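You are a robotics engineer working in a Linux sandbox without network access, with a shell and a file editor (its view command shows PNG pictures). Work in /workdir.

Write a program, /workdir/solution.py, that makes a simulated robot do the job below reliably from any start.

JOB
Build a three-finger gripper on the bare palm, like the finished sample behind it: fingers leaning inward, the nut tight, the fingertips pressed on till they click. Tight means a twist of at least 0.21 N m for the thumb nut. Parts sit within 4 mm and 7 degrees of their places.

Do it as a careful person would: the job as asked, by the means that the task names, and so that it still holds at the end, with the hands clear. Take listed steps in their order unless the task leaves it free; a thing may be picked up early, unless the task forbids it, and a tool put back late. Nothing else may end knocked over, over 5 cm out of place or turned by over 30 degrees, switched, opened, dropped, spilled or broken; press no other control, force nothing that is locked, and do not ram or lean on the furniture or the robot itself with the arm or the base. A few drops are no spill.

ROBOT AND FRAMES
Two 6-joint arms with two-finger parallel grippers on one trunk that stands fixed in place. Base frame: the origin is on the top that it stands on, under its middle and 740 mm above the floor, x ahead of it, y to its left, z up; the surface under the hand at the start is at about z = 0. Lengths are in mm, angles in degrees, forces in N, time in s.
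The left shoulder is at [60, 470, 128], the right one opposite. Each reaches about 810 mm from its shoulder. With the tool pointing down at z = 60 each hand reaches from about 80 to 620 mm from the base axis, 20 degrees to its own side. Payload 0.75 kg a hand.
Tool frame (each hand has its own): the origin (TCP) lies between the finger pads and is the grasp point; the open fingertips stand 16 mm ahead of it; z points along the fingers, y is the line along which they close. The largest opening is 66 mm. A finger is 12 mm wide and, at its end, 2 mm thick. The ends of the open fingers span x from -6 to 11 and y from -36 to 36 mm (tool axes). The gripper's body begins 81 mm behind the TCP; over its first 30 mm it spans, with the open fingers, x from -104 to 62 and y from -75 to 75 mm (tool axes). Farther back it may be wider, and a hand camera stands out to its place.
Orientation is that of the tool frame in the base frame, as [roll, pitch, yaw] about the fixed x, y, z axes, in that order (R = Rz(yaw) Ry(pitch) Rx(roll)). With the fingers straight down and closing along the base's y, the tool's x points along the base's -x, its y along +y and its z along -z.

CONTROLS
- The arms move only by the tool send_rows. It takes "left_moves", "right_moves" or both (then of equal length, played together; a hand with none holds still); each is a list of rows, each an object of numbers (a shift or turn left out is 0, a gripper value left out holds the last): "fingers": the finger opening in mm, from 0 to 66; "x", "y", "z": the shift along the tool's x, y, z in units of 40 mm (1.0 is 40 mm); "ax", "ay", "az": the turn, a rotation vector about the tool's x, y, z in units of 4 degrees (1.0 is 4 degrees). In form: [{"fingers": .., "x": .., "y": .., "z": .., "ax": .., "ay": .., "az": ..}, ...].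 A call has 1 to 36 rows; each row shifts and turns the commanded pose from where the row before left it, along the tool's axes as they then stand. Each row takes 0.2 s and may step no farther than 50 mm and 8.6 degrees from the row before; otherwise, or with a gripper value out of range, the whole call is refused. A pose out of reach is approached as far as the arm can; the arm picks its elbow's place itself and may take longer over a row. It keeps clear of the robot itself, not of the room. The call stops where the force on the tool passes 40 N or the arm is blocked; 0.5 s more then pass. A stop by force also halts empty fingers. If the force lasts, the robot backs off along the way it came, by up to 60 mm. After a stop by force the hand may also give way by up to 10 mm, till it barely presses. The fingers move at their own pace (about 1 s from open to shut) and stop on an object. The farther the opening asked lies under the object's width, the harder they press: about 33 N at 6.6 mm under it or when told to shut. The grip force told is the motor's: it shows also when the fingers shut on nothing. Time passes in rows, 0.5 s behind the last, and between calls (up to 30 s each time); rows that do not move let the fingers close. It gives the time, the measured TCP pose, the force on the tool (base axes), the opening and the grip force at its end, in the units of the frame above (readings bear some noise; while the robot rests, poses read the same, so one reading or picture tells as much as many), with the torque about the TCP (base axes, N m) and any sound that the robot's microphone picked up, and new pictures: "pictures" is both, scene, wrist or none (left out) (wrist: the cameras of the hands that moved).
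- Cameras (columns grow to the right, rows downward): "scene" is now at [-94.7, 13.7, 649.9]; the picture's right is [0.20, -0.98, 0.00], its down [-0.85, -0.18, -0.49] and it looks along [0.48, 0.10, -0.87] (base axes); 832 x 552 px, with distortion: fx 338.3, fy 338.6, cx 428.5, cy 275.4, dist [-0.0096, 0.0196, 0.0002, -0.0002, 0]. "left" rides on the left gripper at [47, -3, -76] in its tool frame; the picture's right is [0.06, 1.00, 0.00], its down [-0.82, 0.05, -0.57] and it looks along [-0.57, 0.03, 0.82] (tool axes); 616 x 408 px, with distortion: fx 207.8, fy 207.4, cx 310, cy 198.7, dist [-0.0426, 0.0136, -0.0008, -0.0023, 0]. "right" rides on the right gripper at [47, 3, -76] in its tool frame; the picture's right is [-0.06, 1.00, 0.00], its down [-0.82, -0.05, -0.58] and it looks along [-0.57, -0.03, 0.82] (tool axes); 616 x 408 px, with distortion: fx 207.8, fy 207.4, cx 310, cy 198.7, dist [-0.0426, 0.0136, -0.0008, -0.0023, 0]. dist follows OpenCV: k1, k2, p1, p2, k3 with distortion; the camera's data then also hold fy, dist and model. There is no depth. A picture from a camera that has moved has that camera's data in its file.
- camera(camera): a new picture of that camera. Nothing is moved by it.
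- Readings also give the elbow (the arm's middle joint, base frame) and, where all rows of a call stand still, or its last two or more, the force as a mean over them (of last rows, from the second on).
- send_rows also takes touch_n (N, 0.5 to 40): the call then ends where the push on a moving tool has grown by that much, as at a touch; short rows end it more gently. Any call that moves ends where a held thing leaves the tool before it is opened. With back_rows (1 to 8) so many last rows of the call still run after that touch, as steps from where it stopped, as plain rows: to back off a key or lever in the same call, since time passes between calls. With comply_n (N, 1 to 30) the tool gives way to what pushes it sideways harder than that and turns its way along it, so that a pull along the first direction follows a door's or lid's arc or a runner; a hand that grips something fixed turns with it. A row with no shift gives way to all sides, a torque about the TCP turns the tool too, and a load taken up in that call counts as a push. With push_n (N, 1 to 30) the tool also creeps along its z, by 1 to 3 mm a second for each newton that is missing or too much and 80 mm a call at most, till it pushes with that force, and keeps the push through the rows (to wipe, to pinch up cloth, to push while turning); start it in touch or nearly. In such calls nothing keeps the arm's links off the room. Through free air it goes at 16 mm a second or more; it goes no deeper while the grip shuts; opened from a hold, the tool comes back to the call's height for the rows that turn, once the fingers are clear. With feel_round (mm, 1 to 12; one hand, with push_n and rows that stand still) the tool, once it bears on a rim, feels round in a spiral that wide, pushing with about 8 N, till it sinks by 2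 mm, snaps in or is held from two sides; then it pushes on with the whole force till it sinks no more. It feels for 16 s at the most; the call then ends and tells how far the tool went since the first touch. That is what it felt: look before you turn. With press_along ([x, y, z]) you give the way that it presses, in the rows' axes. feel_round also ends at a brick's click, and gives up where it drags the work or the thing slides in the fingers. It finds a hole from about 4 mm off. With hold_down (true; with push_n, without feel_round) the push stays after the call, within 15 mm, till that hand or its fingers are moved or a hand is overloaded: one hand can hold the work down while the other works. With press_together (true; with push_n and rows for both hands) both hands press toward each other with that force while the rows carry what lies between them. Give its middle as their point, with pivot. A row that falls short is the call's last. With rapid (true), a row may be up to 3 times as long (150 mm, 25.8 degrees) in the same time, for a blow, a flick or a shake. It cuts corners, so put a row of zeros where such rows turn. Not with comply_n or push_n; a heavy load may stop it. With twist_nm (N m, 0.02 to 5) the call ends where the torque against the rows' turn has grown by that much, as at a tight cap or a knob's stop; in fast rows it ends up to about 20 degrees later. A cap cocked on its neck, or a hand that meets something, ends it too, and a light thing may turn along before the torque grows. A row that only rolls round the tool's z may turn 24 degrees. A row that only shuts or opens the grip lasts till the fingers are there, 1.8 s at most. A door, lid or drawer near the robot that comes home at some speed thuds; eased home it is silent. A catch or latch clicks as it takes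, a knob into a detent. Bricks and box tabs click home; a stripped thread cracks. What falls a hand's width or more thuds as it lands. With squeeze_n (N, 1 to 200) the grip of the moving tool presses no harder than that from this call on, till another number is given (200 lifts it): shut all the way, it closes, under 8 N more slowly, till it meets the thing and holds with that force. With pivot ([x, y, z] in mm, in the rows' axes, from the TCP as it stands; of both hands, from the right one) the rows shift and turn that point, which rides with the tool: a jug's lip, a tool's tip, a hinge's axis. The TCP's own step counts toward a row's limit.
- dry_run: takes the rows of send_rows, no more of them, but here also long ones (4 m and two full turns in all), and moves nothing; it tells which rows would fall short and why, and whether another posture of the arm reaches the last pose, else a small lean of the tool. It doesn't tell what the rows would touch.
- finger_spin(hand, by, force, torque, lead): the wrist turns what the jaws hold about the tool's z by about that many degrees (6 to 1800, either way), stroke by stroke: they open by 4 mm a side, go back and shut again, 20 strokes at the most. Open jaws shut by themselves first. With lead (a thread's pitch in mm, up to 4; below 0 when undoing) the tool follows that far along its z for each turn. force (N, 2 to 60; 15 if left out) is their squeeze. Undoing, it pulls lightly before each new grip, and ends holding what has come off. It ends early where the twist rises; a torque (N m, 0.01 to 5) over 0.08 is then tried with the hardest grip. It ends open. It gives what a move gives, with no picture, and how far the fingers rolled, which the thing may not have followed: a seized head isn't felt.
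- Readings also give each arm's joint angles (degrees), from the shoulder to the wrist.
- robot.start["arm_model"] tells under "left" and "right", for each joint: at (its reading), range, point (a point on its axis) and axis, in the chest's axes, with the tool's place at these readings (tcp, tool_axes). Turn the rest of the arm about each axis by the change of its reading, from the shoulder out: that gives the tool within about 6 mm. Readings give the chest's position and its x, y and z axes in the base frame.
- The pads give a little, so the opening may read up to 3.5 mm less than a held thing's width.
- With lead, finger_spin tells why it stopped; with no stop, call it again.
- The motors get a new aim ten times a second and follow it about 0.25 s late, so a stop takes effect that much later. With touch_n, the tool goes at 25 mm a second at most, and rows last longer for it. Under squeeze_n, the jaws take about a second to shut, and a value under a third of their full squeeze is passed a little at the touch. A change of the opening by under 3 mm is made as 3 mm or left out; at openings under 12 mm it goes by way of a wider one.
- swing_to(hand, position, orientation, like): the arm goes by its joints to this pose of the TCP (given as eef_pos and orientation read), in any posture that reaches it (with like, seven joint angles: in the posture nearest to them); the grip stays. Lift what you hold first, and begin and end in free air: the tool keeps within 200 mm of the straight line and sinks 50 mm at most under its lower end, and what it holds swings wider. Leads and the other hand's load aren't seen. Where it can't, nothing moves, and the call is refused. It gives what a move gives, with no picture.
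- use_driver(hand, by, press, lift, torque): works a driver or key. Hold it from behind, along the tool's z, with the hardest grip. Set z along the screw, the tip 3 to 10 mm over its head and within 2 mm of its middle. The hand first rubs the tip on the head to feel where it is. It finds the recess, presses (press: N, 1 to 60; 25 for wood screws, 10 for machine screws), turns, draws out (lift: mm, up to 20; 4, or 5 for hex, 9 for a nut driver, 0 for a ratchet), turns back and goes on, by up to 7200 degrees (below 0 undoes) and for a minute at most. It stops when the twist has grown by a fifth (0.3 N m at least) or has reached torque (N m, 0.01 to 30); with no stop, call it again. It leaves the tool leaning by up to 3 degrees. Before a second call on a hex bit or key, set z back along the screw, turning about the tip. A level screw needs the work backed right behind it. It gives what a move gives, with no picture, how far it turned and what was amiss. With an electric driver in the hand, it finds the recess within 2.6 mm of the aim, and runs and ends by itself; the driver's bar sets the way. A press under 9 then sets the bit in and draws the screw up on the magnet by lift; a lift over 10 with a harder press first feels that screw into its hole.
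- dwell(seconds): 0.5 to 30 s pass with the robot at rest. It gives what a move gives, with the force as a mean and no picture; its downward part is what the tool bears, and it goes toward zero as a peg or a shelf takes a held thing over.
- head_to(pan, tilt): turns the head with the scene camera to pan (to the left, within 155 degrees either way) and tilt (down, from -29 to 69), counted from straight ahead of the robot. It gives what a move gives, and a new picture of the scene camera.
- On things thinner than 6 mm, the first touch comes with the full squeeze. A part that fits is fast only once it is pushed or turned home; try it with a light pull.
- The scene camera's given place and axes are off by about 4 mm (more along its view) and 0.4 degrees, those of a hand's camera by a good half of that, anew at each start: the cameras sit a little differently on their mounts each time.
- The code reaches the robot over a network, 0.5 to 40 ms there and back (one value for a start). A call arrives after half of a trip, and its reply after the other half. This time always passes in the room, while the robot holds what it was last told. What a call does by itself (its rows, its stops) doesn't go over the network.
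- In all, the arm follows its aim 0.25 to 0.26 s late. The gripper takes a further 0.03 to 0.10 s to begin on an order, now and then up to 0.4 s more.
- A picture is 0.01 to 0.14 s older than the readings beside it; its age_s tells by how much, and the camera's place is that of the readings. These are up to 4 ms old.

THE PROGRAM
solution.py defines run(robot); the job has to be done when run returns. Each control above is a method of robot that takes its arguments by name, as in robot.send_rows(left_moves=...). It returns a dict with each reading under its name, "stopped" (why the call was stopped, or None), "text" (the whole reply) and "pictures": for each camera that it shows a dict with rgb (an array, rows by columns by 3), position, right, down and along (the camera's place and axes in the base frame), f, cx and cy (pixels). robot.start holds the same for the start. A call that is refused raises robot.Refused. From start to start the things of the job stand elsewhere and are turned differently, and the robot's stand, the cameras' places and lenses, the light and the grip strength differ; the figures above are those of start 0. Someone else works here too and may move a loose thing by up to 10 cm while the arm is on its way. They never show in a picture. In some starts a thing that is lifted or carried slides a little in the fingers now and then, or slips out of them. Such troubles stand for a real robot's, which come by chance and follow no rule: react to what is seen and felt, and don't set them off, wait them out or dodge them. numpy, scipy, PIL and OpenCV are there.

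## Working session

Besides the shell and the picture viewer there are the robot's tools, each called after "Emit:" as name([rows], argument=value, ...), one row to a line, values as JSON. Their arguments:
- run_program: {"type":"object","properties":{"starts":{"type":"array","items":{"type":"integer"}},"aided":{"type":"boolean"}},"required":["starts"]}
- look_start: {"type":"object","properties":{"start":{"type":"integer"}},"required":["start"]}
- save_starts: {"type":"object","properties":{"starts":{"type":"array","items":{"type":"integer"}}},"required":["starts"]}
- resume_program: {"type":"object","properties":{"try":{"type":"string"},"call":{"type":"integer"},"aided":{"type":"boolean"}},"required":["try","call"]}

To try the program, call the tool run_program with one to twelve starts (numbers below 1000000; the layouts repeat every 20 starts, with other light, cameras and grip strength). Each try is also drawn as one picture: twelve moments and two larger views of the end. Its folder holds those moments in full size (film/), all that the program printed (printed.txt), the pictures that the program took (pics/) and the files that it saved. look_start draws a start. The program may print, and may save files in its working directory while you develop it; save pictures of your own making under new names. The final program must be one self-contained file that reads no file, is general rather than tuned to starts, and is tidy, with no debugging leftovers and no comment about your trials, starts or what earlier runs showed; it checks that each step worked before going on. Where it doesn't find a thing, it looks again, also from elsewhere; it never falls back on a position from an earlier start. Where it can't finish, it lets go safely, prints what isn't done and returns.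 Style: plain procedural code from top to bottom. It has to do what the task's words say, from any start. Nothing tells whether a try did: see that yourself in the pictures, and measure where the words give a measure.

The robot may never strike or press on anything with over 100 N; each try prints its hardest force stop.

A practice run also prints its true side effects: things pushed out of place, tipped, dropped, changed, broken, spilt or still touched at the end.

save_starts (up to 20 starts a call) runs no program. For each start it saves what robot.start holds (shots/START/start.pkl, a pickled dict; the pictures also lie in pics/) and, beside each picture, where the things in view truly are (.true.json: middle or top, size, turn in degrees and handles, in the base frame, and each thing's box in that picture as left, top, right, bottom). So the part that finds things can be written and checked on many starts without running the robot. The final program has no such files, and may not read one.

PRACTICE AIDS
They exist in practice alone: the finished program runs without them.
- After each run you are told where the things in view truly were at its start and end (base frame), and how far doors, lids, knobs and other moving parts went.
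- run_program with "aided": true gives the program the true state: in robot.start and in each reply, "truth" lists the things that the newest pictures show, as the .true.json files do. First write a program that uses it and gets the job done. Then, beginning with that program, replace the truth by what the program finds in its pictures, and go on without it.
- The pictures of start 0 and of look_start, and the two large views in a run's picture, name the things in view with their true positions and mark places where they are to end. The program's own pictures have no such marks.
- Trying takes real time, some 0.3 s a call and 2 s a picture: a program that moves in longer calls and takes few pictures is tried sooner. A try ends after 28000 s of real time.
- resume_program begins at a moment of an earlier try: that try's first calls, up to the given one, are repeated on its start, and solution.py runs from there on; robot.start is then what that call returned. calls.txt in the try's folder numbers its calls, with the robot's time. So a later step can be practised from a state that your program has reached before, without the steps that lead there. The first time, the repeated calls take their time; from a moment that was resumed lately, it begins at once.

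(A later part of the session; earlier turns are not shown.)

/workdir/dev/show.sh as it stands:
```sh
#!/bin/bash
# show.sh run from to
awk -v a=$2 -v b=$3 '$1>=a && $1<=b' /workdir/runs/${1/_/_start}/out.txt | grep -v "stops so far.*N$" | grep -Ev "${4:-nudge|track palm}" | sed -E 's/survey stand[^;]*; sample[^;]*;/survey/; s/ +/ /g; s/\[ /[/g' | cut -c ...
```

```bash
cd /workdir && cat src/g_look* src/f_paths*
```

```text
# ---------------------------------------------------------------- looking

def scene_view(cell, pan=0, tilt=64):
    picture = cell.robot.head_to(pan=pan, tilt=tilt)["pictures"]["scene"]
    hands = [body for arm in cell.arms.values() for body in [(HAND, tool_pose(arm))] + jaws_at(tool_pose(arm), arm.opening)]
    return make_view(picture, cell.scene_error @ camera_pose(picture), hands)


def wrist_view(arm, close=True):
    """A view from the hand's camera. Close by, in the hand's shadow, white looks like any grey."""
    picture = play(arm, [{}], pictures="wrist")["pictures"][arm.side]
    view = make_view(picture, tool_pose(arm) @ arm.mount, jaws_at(tool_pose(arm), arm.opening))
    if close:
        view.colours["white"] = view.colours["grey"]
    return view


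def of_kind(cell, kind):
    return [thing for thing in cell.things if thing.kind == kind]


def with_load(cell, thing):
    """The thing and all that it carries."""
    return [thing] + [part for other in cell.things if other.on is thing for part in with_load(cell, other)]


def mounted(cell, kind):
    return [thing for thing in with_load(cell, cell.palm) if thing.kind == kind]


def loose(cell, kind):
    return without(of_kind(cell, kind), mounted(cell, kind))


def missing(cell, kind):
    return WANTED[kind] - len(of_kind(cell, kind))


def forget(cell, thing):
    cell.things = without(cell.things, with_load(cell, thing))


def shift_all(cell, thing, change):
    for part in with_load(cell, thing):
        part.pose = change @ part.pose


def track(cell, view, thing, doubt, reach, yaws=(0,)):
    """Fits a thing and its load near where they were last seen. The reach is in mm."""
    group = with_load(cell, thing)
    pivot = shift(*middle_of(thing))
    guesses = [moved(bodies_of(group), pivot @ turn("z", yaw) @ inv(pivot)) for yaw in yaws]
    pixels = int(min(64, 2 + span(view, pivot, reach)))
    fit = best_fit(view, guesses, all_but(cell, group), doubt, pixels)
    fit.change = fit.pose @ inv(thing.pose)
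    return fit


def tops_for(cell, kind):
    """Where a part of that kind may lie besides the table: only one whose turn has come can have fallen."""
    due = cell.palm and kind in ORDER and not any(open_seats(cell, earlier) for earlier in ORDER[:ORDER.index(kind)])
    return [thing for thing in cell.things if thing.kind in TOPS and due]


def add_stand(cell, view, pose):
    """Adds the stand with the finished sample on it, fitted anew now that the sample is known to hide its back."""
    guesses = [[(SHAPES["stand"], pose @ turn("z", yaw))] for yaw in range(-15, 16, 5)]
    fit = best_fit(view, guesses, [(SHAPES["sample"], pose)], (8, 8, 0.5, 0.3, 0.3, 2), 10, keep=len(guesses))
    stand = make_thing("stand", fit.pose)
    cell.things += [stand, make_thing("sample", fit.pose, stand)]


def find_missing(cell, view, kinds):
    """Adds what shows of the missing things of these kinds. The gripper's open seats are left to a look from near by."""
    for kind in kinds:
        for holder in of_kind(cell, "holder") if kind == "finger" and missing(cell, kind) else ():
            standing = fingers_in(view, holder, without(cell.things, with_load(cell, holder)[1:]))
            new = [finger for finger in standing if times_refuted(cell.refuted[kind], finger.pose, finger.shape) < 2
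                   and all(norm((finger.pose - other.pose)[:3, 3]) > 15 for other in of_kind(cell, kind))]
            cell.things += new[:missing(cell, kind)]
        count, tops = missing(cell, kind), tops_for(cell, kind)
        seated = [make_thing(kind, seat_pose(seat)) for seat in open_seats(cell, kind)] if tops else []
        for fit in search(view, kind, cell.things + seated, count, tops, cell.refuted[kind]) if count else ():
            if kind == "stand":
                add_stand(cell, view, fit.pose)
            else:
                cell.things.append(make_thing(kind, fit.pose, views=[view]))


def survey(cell):
    """Finds from the scene camera what has moved or is not yet known.

    After every second false find of a kind, the search for it is left to the hands' cameras.
    """
    kinds = [kind for kind, spots in cell.refuted.items() if len(spots) % 2 or not spots]
    for arm in cell.arms.values():
        park(cell, arm)
    for pan, tilt in ((0, 64), (35, 60), (-35, 60)):
        view = scene_view(cell, pan, tilt)
        if pan == 0:
            review(cell, view)
        find_missing(cell, view, kinds)
        if not any(missing(cell, kind) for kind in kinds):
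            break
    if not of_kind(cell, "palm"):
        raise Trouble("the palm is not in sight")
    cell.palm = of_kind(cell, "palm")[0]


def review(cell, view):
    """Follows the palm, and forgets the loose things that no longer show where they were."""
    for palm in of_kind(cell, "palm"):
        fit = track(cell, view, palm, (80, 80, 0.2, 0.1, 0.1, 12), 120, range(-50, 51, 10))
        if fit.share > 0.4 and (norm((fit.pose - palm.pose)[:2, 3]) > 6 or abs(to_step(fit.change)[5]) > 6):
            shift_all(cell, palm, fit.change)
    for thing in without(cell.things, held_parts(cell)):
        if thing.on is None and thing.kind in WANTED and thing.kind not in ("palm", "stand"):
            fit = track(cell, view, thing, (5, 5, 0.5, 0.3, 0.3, 3), 12)
            if fit.cover < 0.75 * FILL[thing.kind] or fit.share < 0.35 or not on_table(thing):
                forget(cell, thing)


def look_around(cell):
    """Looks with the hands' cameras for parts that are hidden from the scene camera."""
    for arm in cell.arms.values():
        for x, share in ((300, 0.2), (420, 0.45), (140, 0.4), (300, 0.8)):
            if not arm.held and any(missing(cell, kind) for kind in ORDER):
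                spot = np.array([x, share * arm.shoulder[1], 270])
                travel(cell, arm, shift(*spot) @ turn("z", heading(spot - arm.shoulder)) @ turn("y", -15) @ DOWN)
                find_missing(cell, wrist_view(arm, close=False), WANTED)
        park(cell, arm)


# ---------------------------------------------------------------- calibration

def calibrate_mount(arm, view):
    """How the camera sits on the hand, from where the jaws show; and the share of their edges that agrees."""
    nominal = view.pose @ inv(arm.mount) @ arm.nominal_mount
    jaws = [(Record(**{**vars(jaw), "planes": []}), pose) for jaw, pose in view.hand]
    bare = Record(**{**vars(view), "hand": [], "pose": nominal, "back": inv(nominal)})
    fits = [fit_edges(bare, jaws, [], nominal, (2, 2, 2, 0.25, 0.25, 0.25), np.r_[start, 0, 0, 0], (7, 5, 3, 2, 1.5, 1.5))
            for start in itertools.product((0, -3, 3), (0, -3, 3), (-2, 2))]
    fit = max(fits, key=lambda fit: fit.share)
    return to_step(inv(nominal) @ inv(fit.change) @ nominal), fit.share


def viewpoint(cell, arm, spot, outward, sideways, roll, unseen=()):
    """A pose from which the hand's camera sees the spot and its surroundings, leaning and rolled about as asked, or None."""
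    cloud = cloud_of([*all_but(cell, []), *unseen])
    for lean in range(outward, 61, 8):
        for distance in (105, 140, 180, 220):
            pose = (shift(*spot) @ turn("z", heading(spot - arm.shoulder)) @ turn("y", -lean) @ turn("x", sideways)
                    @ turn("z", roll) @ DOWN @ shift(-25, 0, -distance))
            if room_in_joints(arm, pose) > 12 and clearance(arm, joints(arm, pose), 66, cloud) > 35:
                return pose
    return None


def solve_biases(cell, sights, seen_from_scene):
    """Sets the joints' offsets and the palm's pose that agree best with all its sights. Returns the worst misfit."""
    def misfits(values):
        palm = seen_from_scene @ shift(*values[12:14]) @ turn("z", values[14])
        biases = dict(zip(cell.arms, (values[:6], values[6:12])))
        each = [to_step(inv(palm) @ links(arm, q + biases[arm.side])[2] @ arm.mount @ seen) for arm, q, seen in sights]
        return np.r_[(np.array(each) / [0.7, 0.7, 0.7, 0.25, 0.25, 0.25]).ravel(), values[:12] / 2.5, values[12:] / [7, 7, 3]]

    solution = least_squares(misfits, np.zeros(15))
    for arm, bias in zip(cell.arms.values(), (solution.x[:6], solution.x[6:12])):
        arm.bias = bias
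    cell.palm.pose = seen_from_scene @ shift(*solution.x[12:14]) @ turn("z", solution.x[14])
    return abs(solution.fun[:-15]).max()


def calibrate(cell):
    """The joints' readings are some degrees off. Each hand looks at the palm from several sides to learn by how much."""
    seen_from_scene, sights = levelled(cell.palm.pose), []
    for arm in cell.arms.values():
        mounts = []
        set_jaws(arm, 66)
        for outward, sideways, roll in ((10, 0, 0), (-10, 0, -90), (40, 20, 0), (40, -20, 30), (0, 0, 110)):
            goal = viewpoint(cell, arm, place(cell.palm.pose, PALM_TOP * UP), outward, sideways, roll)
            if goal is None:
                continue
            travel(cell, arm, goal)
            view = wrist_view(arm)
            mounts.append(calibrate_mount(arm, view))
            best = max(share for _, share in mounts)
            arm.mount = arm.nominal_mount @ from_step(np.median([step for step, share in mounts if share > best - 0.08], axis=0))
            fit = track(cell, view, cell.palm, (20, 20, 20, 4, 4, 6), 50, range(-8, 9, 4))
            if fit.share < 0.55:
                raise Trouble("the palm is not where it was seen")
            sights.append((arm, arm.q, view.back @ fit.pose))
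            if solve_biases(cell, sights, seen_from_scene) > 7:
                raise Trouble("the sights of the palm disagree")
        park(cell, arm)
    error = shift(*(cell.palm.pose - seen_from_scene)[:3, 3])
    cell.scene_error = error @ cell.scene_error
    for thing in cell.things:
        if thing.kind not in ("palm", "mast", "base"):
            thing.pose = error @ thing.pose
    cell.calibrated = True


# ---------------------------------------------------------------- keeping clear

def jaws_at(tool, opening):
    return [(jaw, tool @ shift(y=side * opening / 2)) for side, jaw in JAWS.items()]


def cloud_of(bodies):
    return np.vstack([place(pose, shape.skin) for shape, pose in bodies])


def gap(bodies, cloud):
    """The least distance from these bodies to the points, as far as it is under 40 mm."""
    least = 40.0
    for shape, pose in bodies:
        near = place(inv(pose), cloud[norm(cloud - place(pose, shape.middle), axis=1) < shape.radius + least])
        for faces in shape.planes if len(near) else ():
            least = min(least, (near @ faces[:, :3].T + faces[:, 3]).max(1).min())
    return least


def lowest(bodies):
    return min(place(pose, shape.corners)[:, 2].min() for shape, pose in bodies)


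def room_at_base(arm, q):
    """The robot keeps the jaws, taken as wide open and by its own readings, out of a drum round the arm's base."""
    points = cloud_of(jaws_at(links(arm, q - arm.bias)[2], 66))
    return np.maximum(norm(points[:, :2] - arm.shoulder[:2], axis=1) - 118, points[:, 2] - 95).min()


def clearance(arm, q, opening, cloud, load=()):
    """How near the arm comes to the table, its base or the points. The load is bodies in the tool's frame."""
    elbow, wrist, tool = links(arm, q)
    bodies = [(HAND, tool)] + jaws_at(tool, opening) + moved(load, tool)
    forearm = wrist - elbow
    high = cloud[cloud[:, 2] > min(elbow[2], wrist[2]) - 90]
    along = np.clip((high - elbow) @ forearm / (forearm @ forearm), 0, 1)
    beside = norm(high - elbow - along[:, None] * forearm, axis=1).min(initial=100) - 42
    return min(gap(bodies, cloud), lowest(bodies), beside, room_at_base(arm, q))


def held_parts(cell):
    return [arm.held for arm in cell.arms.values() if arm.held]


def all_but(cell, things):
    """The bodies on the table besides these."""
    return bodies_of(without(cell.things, things + held_parts(cell)))


def raised(arm, q, height):
    """Joint angles that hold the tool that much higher: straight above if the arm reaches there."""
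    tool = shift(z=height) @ links(arm, q)[2]
    if room_in_joints(arm, tool) > 5:
        return joints(arm, tool)
    return q + [0, -height / 8, 0, 0, np.clip(height / 8, 0, max(0, arm.high[4] - 6 - q[4])) * (abs(q[3]) < 30), 0]


def travel(cell, arm, goal, unseen=()):
    """Takes the tool to the goal by the lowest way that is clear of the known things and of the unseen bodies."""
    other = cell.arms["left" if arm.side == "right" else "right"]
    cloud = cloud_of(all_but(cell, []) + [*unseen, (HAND, tool_pose(other))] + jaws_at(tool_pose(other), other.opening))
    load = [(arm.held.shape, arm.grip)] if arm.held else []
    start, end, first = arm.q + arm.bias, joints(arm, goal), tool_pose(arm)[:3, 3]
    room_at_start, room_at_end = (clearance(arm, q, arm.opening, cloud, load) - 3 for q in (start, end))

    def margin(way):
        """By how much the way falls short of the room that it should have; infinitely where it nearly touches."""
        least = 0.0
        for a, b in zip([start] + way, way):
            for t in np.linspace(0, 1, int(norm((b - a) * [8, 9, 6, 4, 4, 2]) / 18) + 2):
                q = a + t * (b - a)
                room, spot = clearance(arm, q, arm.opening, cloud, load), links(arm, q)[2][:3, 3]
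                if room < min(room_at_start + norm(spot - first) / 15, room_at_end + norm(spot - goal[:3, 3]) / 15, 4):
                    return -np.inf
                least = min(least, room - min(room_at_start + 1.5 * norm(q - start), room_at_end + 1.5 * norm(q - end), 25))
        return least

    drawn_in = [np.r_[q[0], -5, 95, 0, 85, q[5]] for q in (start, end)]
    ways = [[end]] + [[raised(arm, start, up), raised(arm, end, down), end]
                      for up, down in ((30, 30), (70, 30), (30, 70), (70, 70), (130, 70), (70, 130), (130, 130), (200, 200))]
    ways += [[raised(arm, start, up), *drawn_in, raised(arm, end, up), end] for up in (40, 120)]
    margins = []
    for way in ways:
        margins.append(margin(way))
        if margins[-1] > -2:
            break
    if max(margins) == -np.inf:
        raise Trouble(f"the {arm.side} arm has no clear way")
    move_joints(arm, ways[int(np.argmax(margins))])


def park(cell, arm):
    """Takes the arm out of the scene camera's view of the table and out of the other arm's way."""
    goal = shift(300, arm.shoulder[1], 280) @ DOWN
    if norm(miss_of(arm, goal, np.zeros(3))) > 40:
        travel(cell, arm, goal)


def clear_for(cell, arm):
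    for other in without(cell.arms.values(), [arm]):
        park(cell, other)
```

```bash
cd /workdir && dev/show.sh 036_208 207 310 "nudge|track palm|seatfit knuckle" 200 | head -80; ls runs/036_start208 | grep -E "^f(2[2-9][0-9]|30[0-9])_" | tr '\n' ' '
```

```text
207 TROUBLE in TEST : drop nut [256. 55. 152.]
209 back_off
214 survey palm 257 53 50/1; plate* 257 54 50/1; knuckle* 288 91 49/1; knuckle* 273 8 -70/1; holder 420 -129 93/0; finger* 423 -184 -87/0; finger* 420 -129 -87/0; finger* 417 -74 -87/0; tip 109 -165 -
214 inspect
222 seatfit plate share 0.85 cover 0.94 [-0.17 -0.53 0.29 -0.32 -0.02 0. ] True
222 seatfit plate share 0.87 cover 0.96 [-0.14 -0.12 0.08 0.91 -0.04 -0.01] True
222 seatfit plate share 0.86 cover 0.97 [-0.33 -0.27 0.65 0.26 0.08 -0. ] True
223 look_around
223 examine
226 track nut share 0.51 amt 44 cover 0.81 [2.27 0.78 -1.57 -1.53 1.95 -12.19]
226 first nut share 0.81 [255. 89. 65.] tilt 18
226 TROUBLE in plan : nothing
226 shove
226 TROUBLE in shove : no grasp brings the nut to its place
226 back_off
231 survey palm 256 54 50/0; plate* 256 54 50/0; knuckle* 287 91 49/0; knuckle* 272 9 -70/0; holder 420 -129 93/0; finger* 423 -184 -87/0; finger* 420 -129 -87/0; finger* 417 -74 -87/0; tip 109 -165 -
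231 inspect
239 seatfit plate share 0.91 cover 0.94 [-0.2 -0.52 0.4 -0.57 0.11 0.01] True
239 seatfit plate share 0.87 cover 0.96 [-0.13 -0.16 0.23 0.5 -0.21 -0.01] True
239 seatfit plate share 0.87 cover 0.97 [-0.38 -0.38 0.78 0.34 0.1 -0.01] True
240 look_around
240 examine
243 track nut share 0.40 amt 38 cover 0.81 [-0.09 0.64 -0.83 1.94 -2.59 2.45]
243 first nut share 0.73 [252. 92. 70.] tilt 162
243 plan nut left pitch 135 w 29.6 cost 36.6 from [251.79 94. 77.03] to [194.7 -74.7 14.8] RELAY tilt 162>90 5.7s real 378s
248 track nut share 0.73 amt 70 cover 0.87 [0.35 -0.74 -3.45 -0.3 0.85 -1.17]
248 first nut share 0.72 [253. 91. 66.] tilt 161
248 TROUBLE in approach : replan
248 TROUBLE in plan : nothing
248 shove
248 TROUBLE in shove : no grasp brings the nut to its place
248 back_off
254 survey palm 256 54 50/0; plate* 256 54 50/0; knuckle* 287 91 49/0; knuckle* 273 8 -70/0; holder 420 -129 93/0; finger* 423 -184 -87/0; finger* 420 -129 -87/0; finger* 417 -74 -87/0; tip 109 -165 -
254 inspect
262 seatfit plate share 0.90 cover 0.94 [-0.29 -0.37 0.76 -0.67 -0.45 0.01] True
262 seatfit plate share 0.87 cover 0.96 [-0.17 -0.15 0.35 0.55 0.14 -0.01] True
262 seatfit plate share 0.89 cover 0.97 [-0.3 -0.34 0.75 0.5 -0.1 -0. ] True
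263 look_around
263 examine
266 track nut share 0.47 amt 40 cover 0.81 [1.41 0.48 -1.17 -2.6 2.04 -14.39]
266 first nut share 0.68 [254. 88. 66.] tilt 15
266 plan nut left pitch 15 w 29.6 cost 6.21 from [254.01 86.24 58.49] to [256.05 54.23 80.02] seat tilt 15>0 3.0s real 439s
270 track nut share 0.85 amt 68 cover 0.86 [-0.56 1.75 -0.46 -2.24 -4.59 -14.81]
270 first nut share 0.86 [254. 90. 65.] tilt 18
270 pick
272 track nut share 0.84 amt 69 cover 0.87 [-0.52 -0.1 0.6 -0.18 -0.22 0.12]
278 grip share 0.63 amt 40 change [0.16 -1.31 -0.65] vs plan [-0.12 -0.21 1.16 -0.04 -0.93 0.01] open 28.6
278 mount
279 line_up
280 grip share 0.71 amt 44 change [0.26 -0.4 -0.56] vs plan [0.13 -0.15 0.76 -0.39 -1.49 0.1 ] open 28.6
283 lower 28.3 at [0.78 0.52 27.48] rot [0.03 -0.39 -0.21] F [0.7 -1.4 0.6]
284 lower 23.0 at [-0.22 0.18 22.01] rot [0.03 -0.09 -0.15] F [0.6 -0.4 1.2]
285 grip share 0.77 amt 49 change [0.2 0.06 -0.74] vs plan [0.32 -0.23 0.82 -0.7 -2.23 0.17] open 28.6
286 lower 19.0 at [-0.5 -0.69 19.33] rot [0.38 0.44 0.19] F [-0.1 -0.9 1.5]
287 lower 18.0 at [-0.67 0.25 16.95] rot [0.04 0.23 -0.29] F [0.3 2. -0.2]
288 lower 12.4 at [0.22 -1.37 13.28] rot [0.01 0.31 -0.1 ] F [-0.5 -1. 2.1]
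289 lower 10.4 at [0.4 -0.19 10.52] rot [-0.47 0.45 0.13] F [0.1 1.9 0. ]
289 let_go
292 seatfit nut share 0.84 cover 0.85 [-0.37 0.53 -3.29 -0.53 -0.04 0.01] True
292 SEATED nut None
292 tighten
295 nut height -0.17 palm [256.53 52.85] 49.84 None
301 roll -141 twist 0.013 q6 -139.65 open 43.7 F [0.6 -1.8 1. ] off [-0.03 -0.29 18.77]
304 roll 20 twist 0.065 q6 -120.38 open 28.1 F [-0.9 1.1 9.6] off [-0.14 0.01 18.06]
305 roll 20 twist 0.069 q6 -100.47 open 28.1 F [0.4 0.5 12.4] off [-0.44 0.52 17.56]
306 roll 20 twist 0.120 q6 -80.46 open 28.1 F [0.8 -2.1 12.8] off [-0.44 0.72 17.06]
307 roll 4 twist 0.037 q6 -76.39 open 28.1 F [-0.5 0.7 9.1] off [-0.43 0.71 17.07]
308 roll 20 twist 0.075 q6 -56.12 open 28.1 F [0.6 -1.9 13.7] off [-0.43 0.81 16.27]
310 STROKE -0.17 
f222_072_palm.jpg f222_073_seat.jpg f222_074_seat.jpg f222_075_seat.jpg f222_076_seat.jpg f222_077_seat.jpg f222_078_seat.jpg f222_079_seat.jpg f222_080_seat.jpg f222_081_seat.jpg f222_082_seat.jpg f222_083_seat.jpg f222_084_seat.jpg f226_085_nut.jpg f226_086_first.jpg f234_087_palm.jpg f236_088_palm.jpg f239_089_palm.jpg f239_090_seat.jpg f239_091_seat.jpg f239_092_seat.jpg f239_093_seat.jpg f239_094_seat.jpg f239_095_seat.jpg f239_096_seat.jpg f239_097_seat.jpg f239_098_seat.jpg f239_099_seat.jpg f239_100_seat.jpg f239_101_seat.jpg f243_102_nut.jpg f243_103_first.jpg f248_104_nut.jpg f248_105_first.jpg f257_106_palm.jpg f259_107_palm.jpg f262_108_palm.jpg f262_109_seat.jpg f262_110_seat.jpg f262_111_seat.jpg f262_112_seat.jpg f262_113_seat.jpg f262_114_seat.jpg f262_115_seat.jpg f262_116_seat.jpg f262_117_seat.jpg f262_118_seat.jpg f262_119_seat.jpg f262_120_seat.jpg f266_121_nut.jpg f266_122_first.jpg f270_123_nut.jpg f270_124_first.jpg f272_125_nut.jpg f278_126_grip.jpg f280_127_grip.jpg f280_128_palm.jpg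 f285_129_grip.jpg f285_130_palm.jpg f292_131_palm.jpg f292_132_seat.jpg f295_133_palm.jpg 
```

```bash
cd /workdir && H=260 python3 dev/pic.py 036_208:f226:first 036_208:f270:first 036_208:f272 036_208:f278 036_208:f280:grip 036_208:f285:grip 036_208:f292:seat 036_208:f295 && cp /tmp/m.png /tmp/m1.png;  ls runs/036_start208/film | head -20; grep "nut height" runs/036_start208/out.txt | cut -c1-80 | head -30
```

```text
00_0s.png
01_47s.png
02_108s.png
03_174s.png
04_273s.png
05_425s.png
06_637s.png
07_786s.png
08_968s.png
09_1173s.png
10_1444s.png
11_1711s.png
295  nut height -0.17 palm [256.53  52.85] 49.84 None
313  nut height -3.85 palm [256.82  52.94] 49.84 None
329  nut height -0.04 palm [256.47  52.95] 49.78 None
357  nut height -0.65 palm [256.61  52.74] 49.74 None
392  nut height -0.16 palm [256.76  52.81] 49.69 None
459  nut height 0.49 palm [256.12  53.16] 49.59 None
500  nut height 0.99 palm [256.55  53.23] 49.46 None
546  nut height 1.0 palm [256.33  53.14] 49.39 None
578  nut height -0.24 palm [256.27  53.3 ] 49.32 None
611  nut height -0.7 palm [256.45  53.45] 49.35 None
627  nut height -0.62 palm [256.05  53.42] 49.33 None
672  nut height -3.49 palm [256.16  53.52] 49.2 None
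695  nut height -3.26 palm [256.73  53.51] 49.2 None
722  nut height -1.12 palm [255.94  53.79] 48.71 None
745  nut height -3.08 palm [255.75  53.59] 48.73 None
762  nut height -3.37 palm [256.1   53.75] 48.74 None
783  nut height -2.83 palm [256.11  53.61] 48.62 None
807  nut height -0.05 palm [255.9   53.48] 48.6 None
848  nut height -0.3 palm [255.73  53.85] 48.54 None
896  nut height -3.69 palm [255.73  53.82] 48.5 None
923  nut height 0.12 palm [256.07  53.94] 48.43 None
953  nut height -1.38 palm [255.37  54.28] 48.29 None
988  nut height -3.52 palm [255.71  54.07] 48.24 None
1007  nut height 0.6 palm [255.66  54.3 ] 48.21 None
1052  nut height -1.09 palm [255.56  54.06] 48.18 None
1073  nut height -0.27 palm [255.76  54.21] 48.12 None
1116  nut height -0.27 palm [255.53  54.51] 47.92 None
1137  nut height 0.65 palm [255.36  54.55] 47.95 None
1178  nut height -1.06 palm [254.97  54.76] 47.87 None
1207  nut height -1.14 palm [255.31  54.7 ] 47.86 None
```

View /tmp/m1.png

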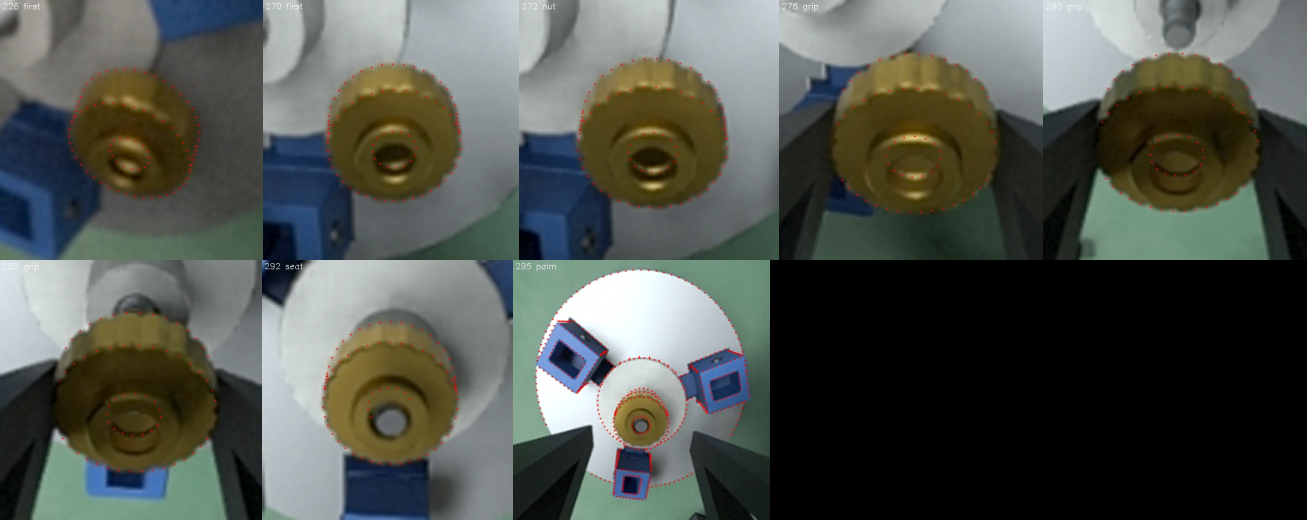

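```bash
cd /workdir && cat dev/t_handflip.py dev/lib.py dev/core.sh dev/mk.sh
```

```text
from lib import *
import re,core
num=lambda s:[float(x) for x in re.findall(r"-?\d+\.?\d*",s)]
kind=sys.argv[1]; ims=[]
for pre in sys.argv[2:]:
  for f in sorted(glob.glob('/workdir/runs/%s*/out.txt'%pre.replace('_','_start'))):
    run=f.split('/')[-2].replace('_start','_'); cur=None; txt=''
    for l in open(f):
        t=l.split()
        if t[1]=='plan':
            if txt: print(run,txt); txt=''
            cur=dict(pitch=int(t[5]),w=float(t[7])) if t[2]==kind else None
        if cur is None or t[1]!='grip': continue
        n=int(t[0]); old=num(l.split('vs plan')[1])
        try: cell,arm,v=wrist_at(run,n,old[6])
        except Exception as e: continue
        T=tool_pose(arm); sh=SHAPES[kind]
        gs=[g for g in GRASPS[kind] if g.pitch==cur['pitch'] and g.width==cur['w']]
        fits=[best_fit(v,[[(sh,T@from_step(np.array(old[:6]))@inv(g.pose))]],[],(1,0.5,1,0.7,2,0.7),3,T) for g in gs]
        fit=min(fits,key=lambda f:abs(f.share-float(t[3]))+abs(f.amount-float(t[5]))/50)
        o=best_fit(v,[[(sh,fit.pose@LOOK_ALIKES[kind][1])]],[],(3,0.5,3,0.7,4,0.7),10,T)
        flag=o.amount>1.15*fit.amount
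        if not txt: txt='p%d'%cur['pitch']
        txt+=' | %d %.2f/%.0f %.2f/%.0f%s'%(n,fit.share,fit.amount,o.share,o.amount,' ***' if flag else '')
        if flag: ims.append(label(draw(v,[[(sh,fit.pose)],[(sh,o.pose)]],scale=300),'%s %d'%(run,n)))
    if txt: print(run,txt)
if ims: sheet(ims[:24],H=220)
import json,glob,pickle,sys,time
from core import *
import mont
np.set_printoptions(suppress=True,precision=2,linewidth=200)
def picture(f):
    c=json.load(open(f[:-4]+'.json')); c['rgb']=cv2.imread(f)[...,::-1].copy(); return c
def view_of(f,hand=()):
    c=picture(f); return make_view(c,camera_pose(c),hand)
KIND={'gripper palm':'palm','clamp plate':'plate','knuckle':'knuckle','gripper finger':'finger','thumb nut':'nut','rubber fingertip':'tip','finger holder':'holder'}
def true_pose(t):
    k=KIND[t['name']];P=shift(*t['centre'])@turn('z',t['yaw'])
    m={'palm':(0,0,48),'plate':(0,0,11),'knuckle':(-8,0,19),'finger':(-3.5,0,49),'nut':(0,0,7.5),'tip':(0,0,13.5),'holder':(0,0,12)}[k]
    P=P@shift(*-np.array(m,float))
    if k=='palm':P=P@turn('z',90)
    return k,P
def draw(view,groups,others=(),scale=4,pad=12,gamma=0.75,box=None):
    U=[project(view,visible_edges(view,b,others)[:,:3]) for b in groups]
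    A=np.vstack(U+[project(view,place(b[0][1],b[0][0].corners)) for b in groups])
    x0,y0=np.clip(A.min(0)-pad,0,view.size-20).astype(int);x1,y1=np.clip(A.max(0)+pad,20,view.size).astype(int)
    if box is not None:x0,y0,x1,y1=box
    if scale>50: scale=scale/max(x1-x0,y1-y0)
    im=(255*(view.rgb[y0:y1,x0:x1,::-1]/255.)**gamma).astype(np.uint8)
    im=cv2.resize(im,None,fx=scale,fy=scale,interpolation=cv2.INTER_CUBIC)
    for u,col in zip(U,itertools.cycle([(0,0,255),(0,255,255),(255,0,255),(255,255,0)])):
        for p in u: cv2.circle(im,tuple(np.round(((p-[x0,y0]+0.5)*scale-0.5)*8).astype(int)),6 if scale<2.5 else 8,col,-1,cv2.LINE_AA,3)
    return im
def load_state(f):
    st=pickle.load(open(f,'rb'))
    cell = Record(robot=None, scene_error=st["scene_error"], **st["extra"])
    cell.things = [make_thing(k, p) for k, p, _ in st["things"]]
    for t, (_, _, on) in zip(cell.things, st["things"]): t.on = None if on is None else cell.things[on]
    cell.arms = {s: Record(robot=None, **a) for s, a in st["arms"].items()}
    for a in cell.arms.values(): a.held = None if a.held is None else cell.things[a.held]
    cell.palm = of_kind(cell, "palm")[0]
    return cell
def rundir(s): return '/workdir/runs/'+s.replace('_','_start')+'/'
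def state_at(run,n):
    fs=sorted([f for f in glob.glob(rundir(run)+'state*.pkl') if int(f.split('state')[-1][:-4])<=n],key=lambda f:int(f.split('state')[-1][:-4]))
    st=pickle.load(open(fs[-1],'rb')); cell=load_state(fs[-1])
    for t,f in zip(cell.things,st['fast']): t.fast=f
    for a in cell.arms.values(): a.failed=getattr(a,"failed",[])
    cell.refuted={k:[x for x in v if np.ndim(x)==1] for k,v in cell.refuted.items()}
    for k,v in {}.items():
        if not hasattr(cell,k): setattr(cell,k,v)
    return cell
def wrist_at(run,n,opening,close=True):
    """the cell (last checkpoint) and the hand's view at tracer call n"""
    cell=state_at(run,n); s=[s for s in pickle.load(open(rundir(run)+'sends.pkl','rb')) if s['n']<=n][-1]
    arm=cell.arms[s['side']]; eye=(links(arm,s['q1'])[2]@arm.nominal_mount)[:3,3]
    fs=[f for f in glob.glob(rundir(run)+'pics/*_%s.json'%arm.side) if n<=int(f.split('/')[-1][:3])<n*1.25+20]
    f=min(fs,key=lambda f:norm(json.load(open(f))['position']-eye)); c=picture(f[:-5]+'.png')
    arm.read=camera_pose(c)@inv(arm.nominal_mount); arm.q=joints(arm,arm.read); arm.opening=opening
    v=make_view(c,tool_pose(arm)@arm.mount,jaws_at(tool_pose(arm),opening))
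    if close: v.colours['white']=v.colours['grey']
    return cell,arm,v
def sheet(ims,H=300,W=1400):
    ims=[cv2.resize(i,(int(i.shape[1]*H/i.shape[0]),H),interpolation=cv2.INTER_AREA) for i in ims]; rows=[[]]
    for i in ims:
        if sum(j.shape[1] for j in rows[-1])+i.shape[1]>W: rows.append([])
        rows[-1].append(i)
    W=max(sum(j.shape[1] for j in r) for r in rows)
    cv2.imwrite('/tmp/m.png',np.vstack([np.pad(np.hstack(r),((0,0),(0,W-sum(j.shape[1] for j in r)),(0,0))) for r in rows]))
def label(im,s): cv2.putText(im,s,(4,16),0,0.5,(255,255,255),1); return im
def scene_at(run,n):
    cell=state_at(run,n); d=rundir(run)
    ns=[int(l.split()[0]) for l in open(d+'out.txt') if ' survey ' in l]
    fs=[f for f in sorted(glob.glob(d+'pics/*_scene.json')) if '000_' not in f and abs(json.load(open(f))['right'][0])<0.05]
    c=picture(fs[max(i for i,m in enumerate(ns) if m<=n)][:-5]+'.png')
    return cell,make_view(c,cell.scene_error@camera_pose(c))
def desc(kind,P): return '%s at %s z-axis %s'%(kind,place(P,SHAPES[kind].middle).round(),P[:3,2].round(2))
#!/bin/bash
cat /workdir/src/[a-y]_*.py > /workdir/dev/core.py
#!/bin/bash
# usage: [STATE=runs/x/stateN.pkl] mk.sh files...  (core sources + experiment -> solution.py)
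cd /workdir; cat src/[a-y]_*.py "$@" > solution.py
if [ -n "$STATE" ]; then echo "import base64; _STATE = pickle.loads(base64.b64decode('$(base64 -w0 $STATE)'))" >> solution.py; fi
python3 -m py_compile solution.py && wc -l solution.py
```

```bash
cd /workdir && dev/core.sh && cd dev && export OMP_NUM_THREADS=1 OPENBLAS_NUM_THREADS=1 && nproc && timeout 500 python3 t_handflip.py nut 036 033 2>&1 | cut -c1-220 | head -40; grep -l "TEST : drop nut" /workdir/runs/*/out.txt
```

```text
1
036_207 p0 | 201 0.69/48 0.44/46
036_207 p165 | 232 0.55/47 0.62/37 | 234 0.60/55 0.58/34
036_207 p150 | 257 0.67/49 0.70/35 | 260 0.63/46 0.74/35
036_207 p90 | 279 0.64/57 0.78/50 | 281 0.64/57 0.60/39
036_207 p45 | 305 0.70/46 0.36/34 | 307 0.77/51 0.51/49 | 311 0.80/54 0.40/40
036_208 p0 | 206 0.79/54 0.47/48
036_208 p15 | 278 0.69/44 0.59/58 *** | 280 0.73/46 0.53/52 | 285 0.74/47 0.59/58 ***
036_209 p30 | 151 0.97/62 0.55/51 | 153 0.77/50 0.46/43 | 158 0.84/54 0.44/41
036_210 p15 | 182 0.79/50 0.38/38 | 184 0.62/38 0.40/40 | 189 0.55/35 0.35/35
036_211 p15 | 225 0.75/49 0.39/40 | 227 0.64/42 0.34/34 | 231 0.64/42 0.35/36
036_212 p30 | 167 0.84/51 0.48/42
036_212 p30 | 196 0.85/52 0.48/43 | 198 0.86/53 0.48/43 | 202 0.93/56 0.57/50
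036_213 p30 | 188 0.83/51 0.44/40 | 190 0.84/51 0.44/40 | 194 0.82/50 0.44/40
036_214 p0 | 160 0.71/48 0.45/45
036_214 p0 | 190 0.69/45 0.44/45 | 192 0.68/47 0.44/45 | 197 0.60/41 0.42/43
036_216 p15 | 276 0.89/59 0.54/55
033_195 p15 | 155 0.90/56 0.41/40 | 157 0.65/41 0.31/31 | 162 0.70/44 0.34/34
033_196 p15 | 186 0.92/58 0.46/47 | 188 0.60/38 0.37/36 | 193 0.62/40 0.38/38
033_197 p15 | 165 0.54/37 0.35/38 | 167 0.53/37 0.35/37 | 172 0.51/36 0.34/36
033_198 p0 | 279 0.73/48 0.41/42 | 281 0.81/52 0.43/44 | 286 0.70/46 0.48/49
033_199 p0 | 182 0.80/56 0.44/47 | 184 0.73/50 0.46/48 | 189 0.78/54 0.47/49
033_200 p15 | 193 0.66/42 0.36/35 | 195 0.72/45 0.40/40 | 199 0.70/44 0.39/38
033_201 p15 | 151 0.77/50 0.43/43 | 153 0.77/49 0.45/45 | 157 0.70/45 0.43/43
033_202 p15 | 158 0.76/49 0.40/41 | 160 0.73/51 0.44/45 | 164 0.80/55 0.42/44
033_203 p15 | 151 0.77/49 0.45/46 | 153 0.73/47 0.44/43 | 157 0.74/47 0.42/42
033_204 p0 | 167 0.68/48 0.42/45 | 169 0.74/52 0.46/49 | 174 0.69/51 0.43/47
033_205 p30 | 180 0.79/51 0.55/51 | 182 0.78/51 0.39/36 | 187 0.76/48 0.49/45
033_206 p0 | 174 0.80/55 0.48/49 | 176 0.73/49 0.48/48 | 181 0.79/53 0.47/47
/workdir/runs/022_start130/out.txt
/workdir/runs/022_start133/out.txt
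/workdir/runs/023_start141/out.txt
/workdir/runs/023_start142/out.txt
/workdir/runs/023_start143/out.txt
/workdir/runs/023_start145/out.txt
/workdir/runs/023_start148/out.txt
/workdir/runs/023_start149/out.txt
/workdir/runs/023_start150/out.txt
/workdir/runs/036_start207/out.txt
/workdir/runs/036_start208/out.txt
/workdir/runs/036_start212/out.txt
/workdir/runs/036_start214/out.txt
/workdir/runs/036_start216/out.txt
```

```bash
cd /workdir && python3 dev/sum.py runs/036_start211 runs/036_start214 | cut -c1-330 | head -40; grep -n "TROUBLE\|>>" runs/036_start214/out.txt | grep -v "heard: click\|snap" | cut -c1-220 | head -30; cat runs/036_start211/printed.txt | head -20
```

```text
== runs/036_start211
; 30 knuckle l p15  | OK; 57 knuckle r p-15  <right hand out of reach, approached as far as the arm can: row 5 (row > !!76 send : the right arm falls short of its aim [82 inspect] [91 look_around]
; 91 knuckle r p-15  | OK; 105 knuckle l p15 RELAY ; 124 knuckle r p0  | OK; 153 plate r p0  !!165 TEST : drop plate [333. -65. 169.] [172 inspect] [181 look_around]
; 181 plate r p0  | 1(18N) OK; 212 nut r p15  | OK h7.84 s s s h5.26 s s s h2.36 s ~0.18 ~0.22 ~0.30 ~0.32 ~0.29 T h0.77; 358 finger r p0  !!370 TEST : drop finger [ 326. -122. 193.] [377 inspect] [386 look_around] [386 examine]
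; 389 finger r p-90 RELAY 82>105  [408 examine]; 412 finger r p-60 105>0  | 1/1.6(14N) OK; 440 finger r p0  | OK; 467 finger r p0  | 3/1.0(12N) 3/1.1(22N) OK
; 501 tip r p0  | snap; 530 tip r p0  | 3(13N) snap -1(16N); 562 tip r p15  | snap [596 inspect]
607 END real 903s clock 987.7
== runs/036_start214
; 29 knuckle r p0  !!32 approach : replan; 32 knuckle l p0  !!36 approach : replan; 36 knuckle r p0  | -1(15N) OK; 63 knuckle l p0  | 0(14N) OK; 88 knuckle l p0  | OK
; 118 plate l p0  | OK; 149 nut l p0  !!161 TEST : drop nut [344. 224. 74.] [168 inspect] [177 look_around]; 177 nut l p0  | OK h7.14 s s s h5.27 s s s h2.85 s s h2.22 s ~0.14 ~0.17 ~0.22 ~0.25 ~0.23 s h0.33 ~0.20 ~0.29 ~0.24 ~0.25 s s ~0.19 ~0.25 s h0.43 ~0.28 ~0.34 T h0.19
; 396 finger r p0  | OK; 424 finger r p-15  | 2/1.1(13N) 2/1.0(14N) <right hand out of reach, approached as far as the arm can: row 1 (row > OK; 455 finger r p-15  | 19/3.4(17N) 18/2.2(24N) | 18/3.5(17N) 18/1.7(22N) | 18/3.5(18N) 17(25N) | 18/3.3(19N) 17/1.8(23N) | 18(28N) 11(27N) | 18/2.9(27N) 12/2.4(28N) !!508 mount : the fing
; 528 finger r p-15  | -1/12.6(13N) -1/10.4(15N) -2/10.5(26N) <right hand out of reach, approached as far as the arm can: row 1 (row > !!541 check_seated : the finger does not sit in its seat [547 inspect] [556 look_around] [556 examine]
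; 559 finger l p-105 RELAY 86>90  [578 examine]; 581 finger l p-45 90>1  | OK; 608 tip l p15  | snap -0/0.8(13N); 636 tip r p15  !!647 seize : the right hand does not get to the tip [652 inspect] [661 look_around]
; 661 tip r p15  !!671 seize : the right hand does not get to the tip [676 inspect] [685 look_around]; 685 tip r p15  !!691 send : the right arm stopped in row 1 (right hand): the forc [696 inspect] [705 look_around]
; 705 tip r p15  | snap; 735 tip r p15  | 4/1.3(12N) snap -1(16N) [767 inspect]
779 END real 1158s clock 1281.9
37: 32 TROUBLE in approach : replan
41: 36 TROUBLE in approach : replan
158:161  TROUBLE in TEST : drop nut [344. 224.  74.]
391:453      >> send_rows {} right hand out of reach, approached as far as the arm can: row 1 (row 1: the arm can't take that pose from this posture; short by 0.0 mm and 3.0 degrees)
447:508  TROUBLE in mount : the finger does not go in
449:512  TROUBLE in TEST : drop finger [247.  33. 128.]
450:513     >> send_rows {} right hand out of reach, approached as far as the arm can: row 1 (row 1: the arm can't take that pose from this posture; short by 0.0 mm and 3.0 degrees)
477:539      >> send_rows {} right hand out of reach, approached as far as the arm can: row 1 (row 1: the arm can't take that pose from this posture; short by 0.0 mm and 5.0 degrees)
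481:541   TROUBLE in check_seated : the finger does not sit in its seat
578:647  TROUBLE in seize : the right hand does not get to the tip
604:671  TROUBLE in seize : the right hand does not get to the tip
626:691     >> send_rows {} stopped in row 1 (right hand): the force on the tool passed its limit at 46 N (the readings are from after the stop); the commanded pose is now the measured one
627:691  TROUBLE in send : the right arm stopped in row 1 (right hand): the force on the tool passed its limit at 46 N (the readings are from after the stop); the commanded pose is now the measured one
Trouble: row 1 steps farther than a row can; nothing moved
Trouble: the right arm falls short of its aim
Trouble: test drop of the plate
Trouble: test drop of the finger
The gripper is built.
```

```bash
cd /workdir && dev/show.sh 036_211 57 82 "track palm" 240 | head -30; sed -n 66,80p runs/036_start211/calls.txt | cut -c1-260
```

```text
 57 seatfit knuckle share 0.84 cover 0.83 [0.43 -0.03 -0.4 0.09 -0.6 -0.31] True
 57 SEATED knuckle None
 57 plan knuckle right pitch -15 w 24.0 cost 4.04 from [195.81 138.09 -0.23] to [307.72 -109.18 46.5 ] seat tilt 0>0 1.0s real 111s
 62 track knuckle share 0.96 amt 74 cover 0.87 [0.35 4.08 -0.06 -0.43 0.45 -0.95]
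 62 first knuckle share 0.96 [192. 136. 19.] tilt 1
 62 pick
 64 track knuckle share 0.86 amt 76 cover 0.85 [-0.55 -0.79 -0.13 -0.71 0.95 0.97]
 66 nudge [1.03 1.56 10.28] -> [0.46 1.32 11.64 1.13 -0.44 -0.15] F [1.6 5.9 -0.2]
 67 nudge [1.06 2.3 6.77] -> [-0.34 2.01 10.45 0.89 -0.24 -0.17] F [0.9 10. -0.1]
 68 nudge [-0.34 2.01 10.45] -> [-0.14 1.09 4.18 0.43 -0.36 0.11] F [1.5 7.1 -0.7]
 69 nudge [-0.14 1.09 4.18] -> [-0.53 -0.53 -1.82 -0.44 -0.15 0.15] F [1.1 8.2 -0.9]
 72 grip share 0.70 amt 57 change [-0.33 -0.82 2.7 ] vs plan [-1.36 -0.13 0.82 -0.56 2.41 -0.58] open 23.2
 72 mount
 73 back_off
 76 >> send_rows {} right hand out of reach, approached as far as the arm can: row 5 (row 5: the arm is stretched; short by 5.0 mm and 0.0 degrees)
 76 TROUBLE in send : the right arm falls short of its aim
 76 back_off
 82 survey palm 345 -78 100/0; plate 195 -24 0/0; knuckle 474 80 17/0; knuckle 198 142 57/1; knuckle* 336 -30 100/0; nut 252 93 0/0; holder 358 -298 79/0; finger* 350 -353 -101/0; finger* 360 -299 -101/0; finger* 370 -244 -101/0; tip 151 -2
 82 inspect
66 137.2 s send_rows
67 137.9 s send_rows
68 138.8 s send_rows
69 139.6 s send_rows
70 140.7 s send_rows
71 142.5 s send_rows
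72 143.2 s send_rows
73 144.6 s send_rows
74 145.4 s send_rows
75 146.9 s send_rows
76 147.7 s send_rows
77 148.4 s send_rows
78 150.5 s send_rows
79 158.4 s send_rows
80 160.5 s send_rows
```

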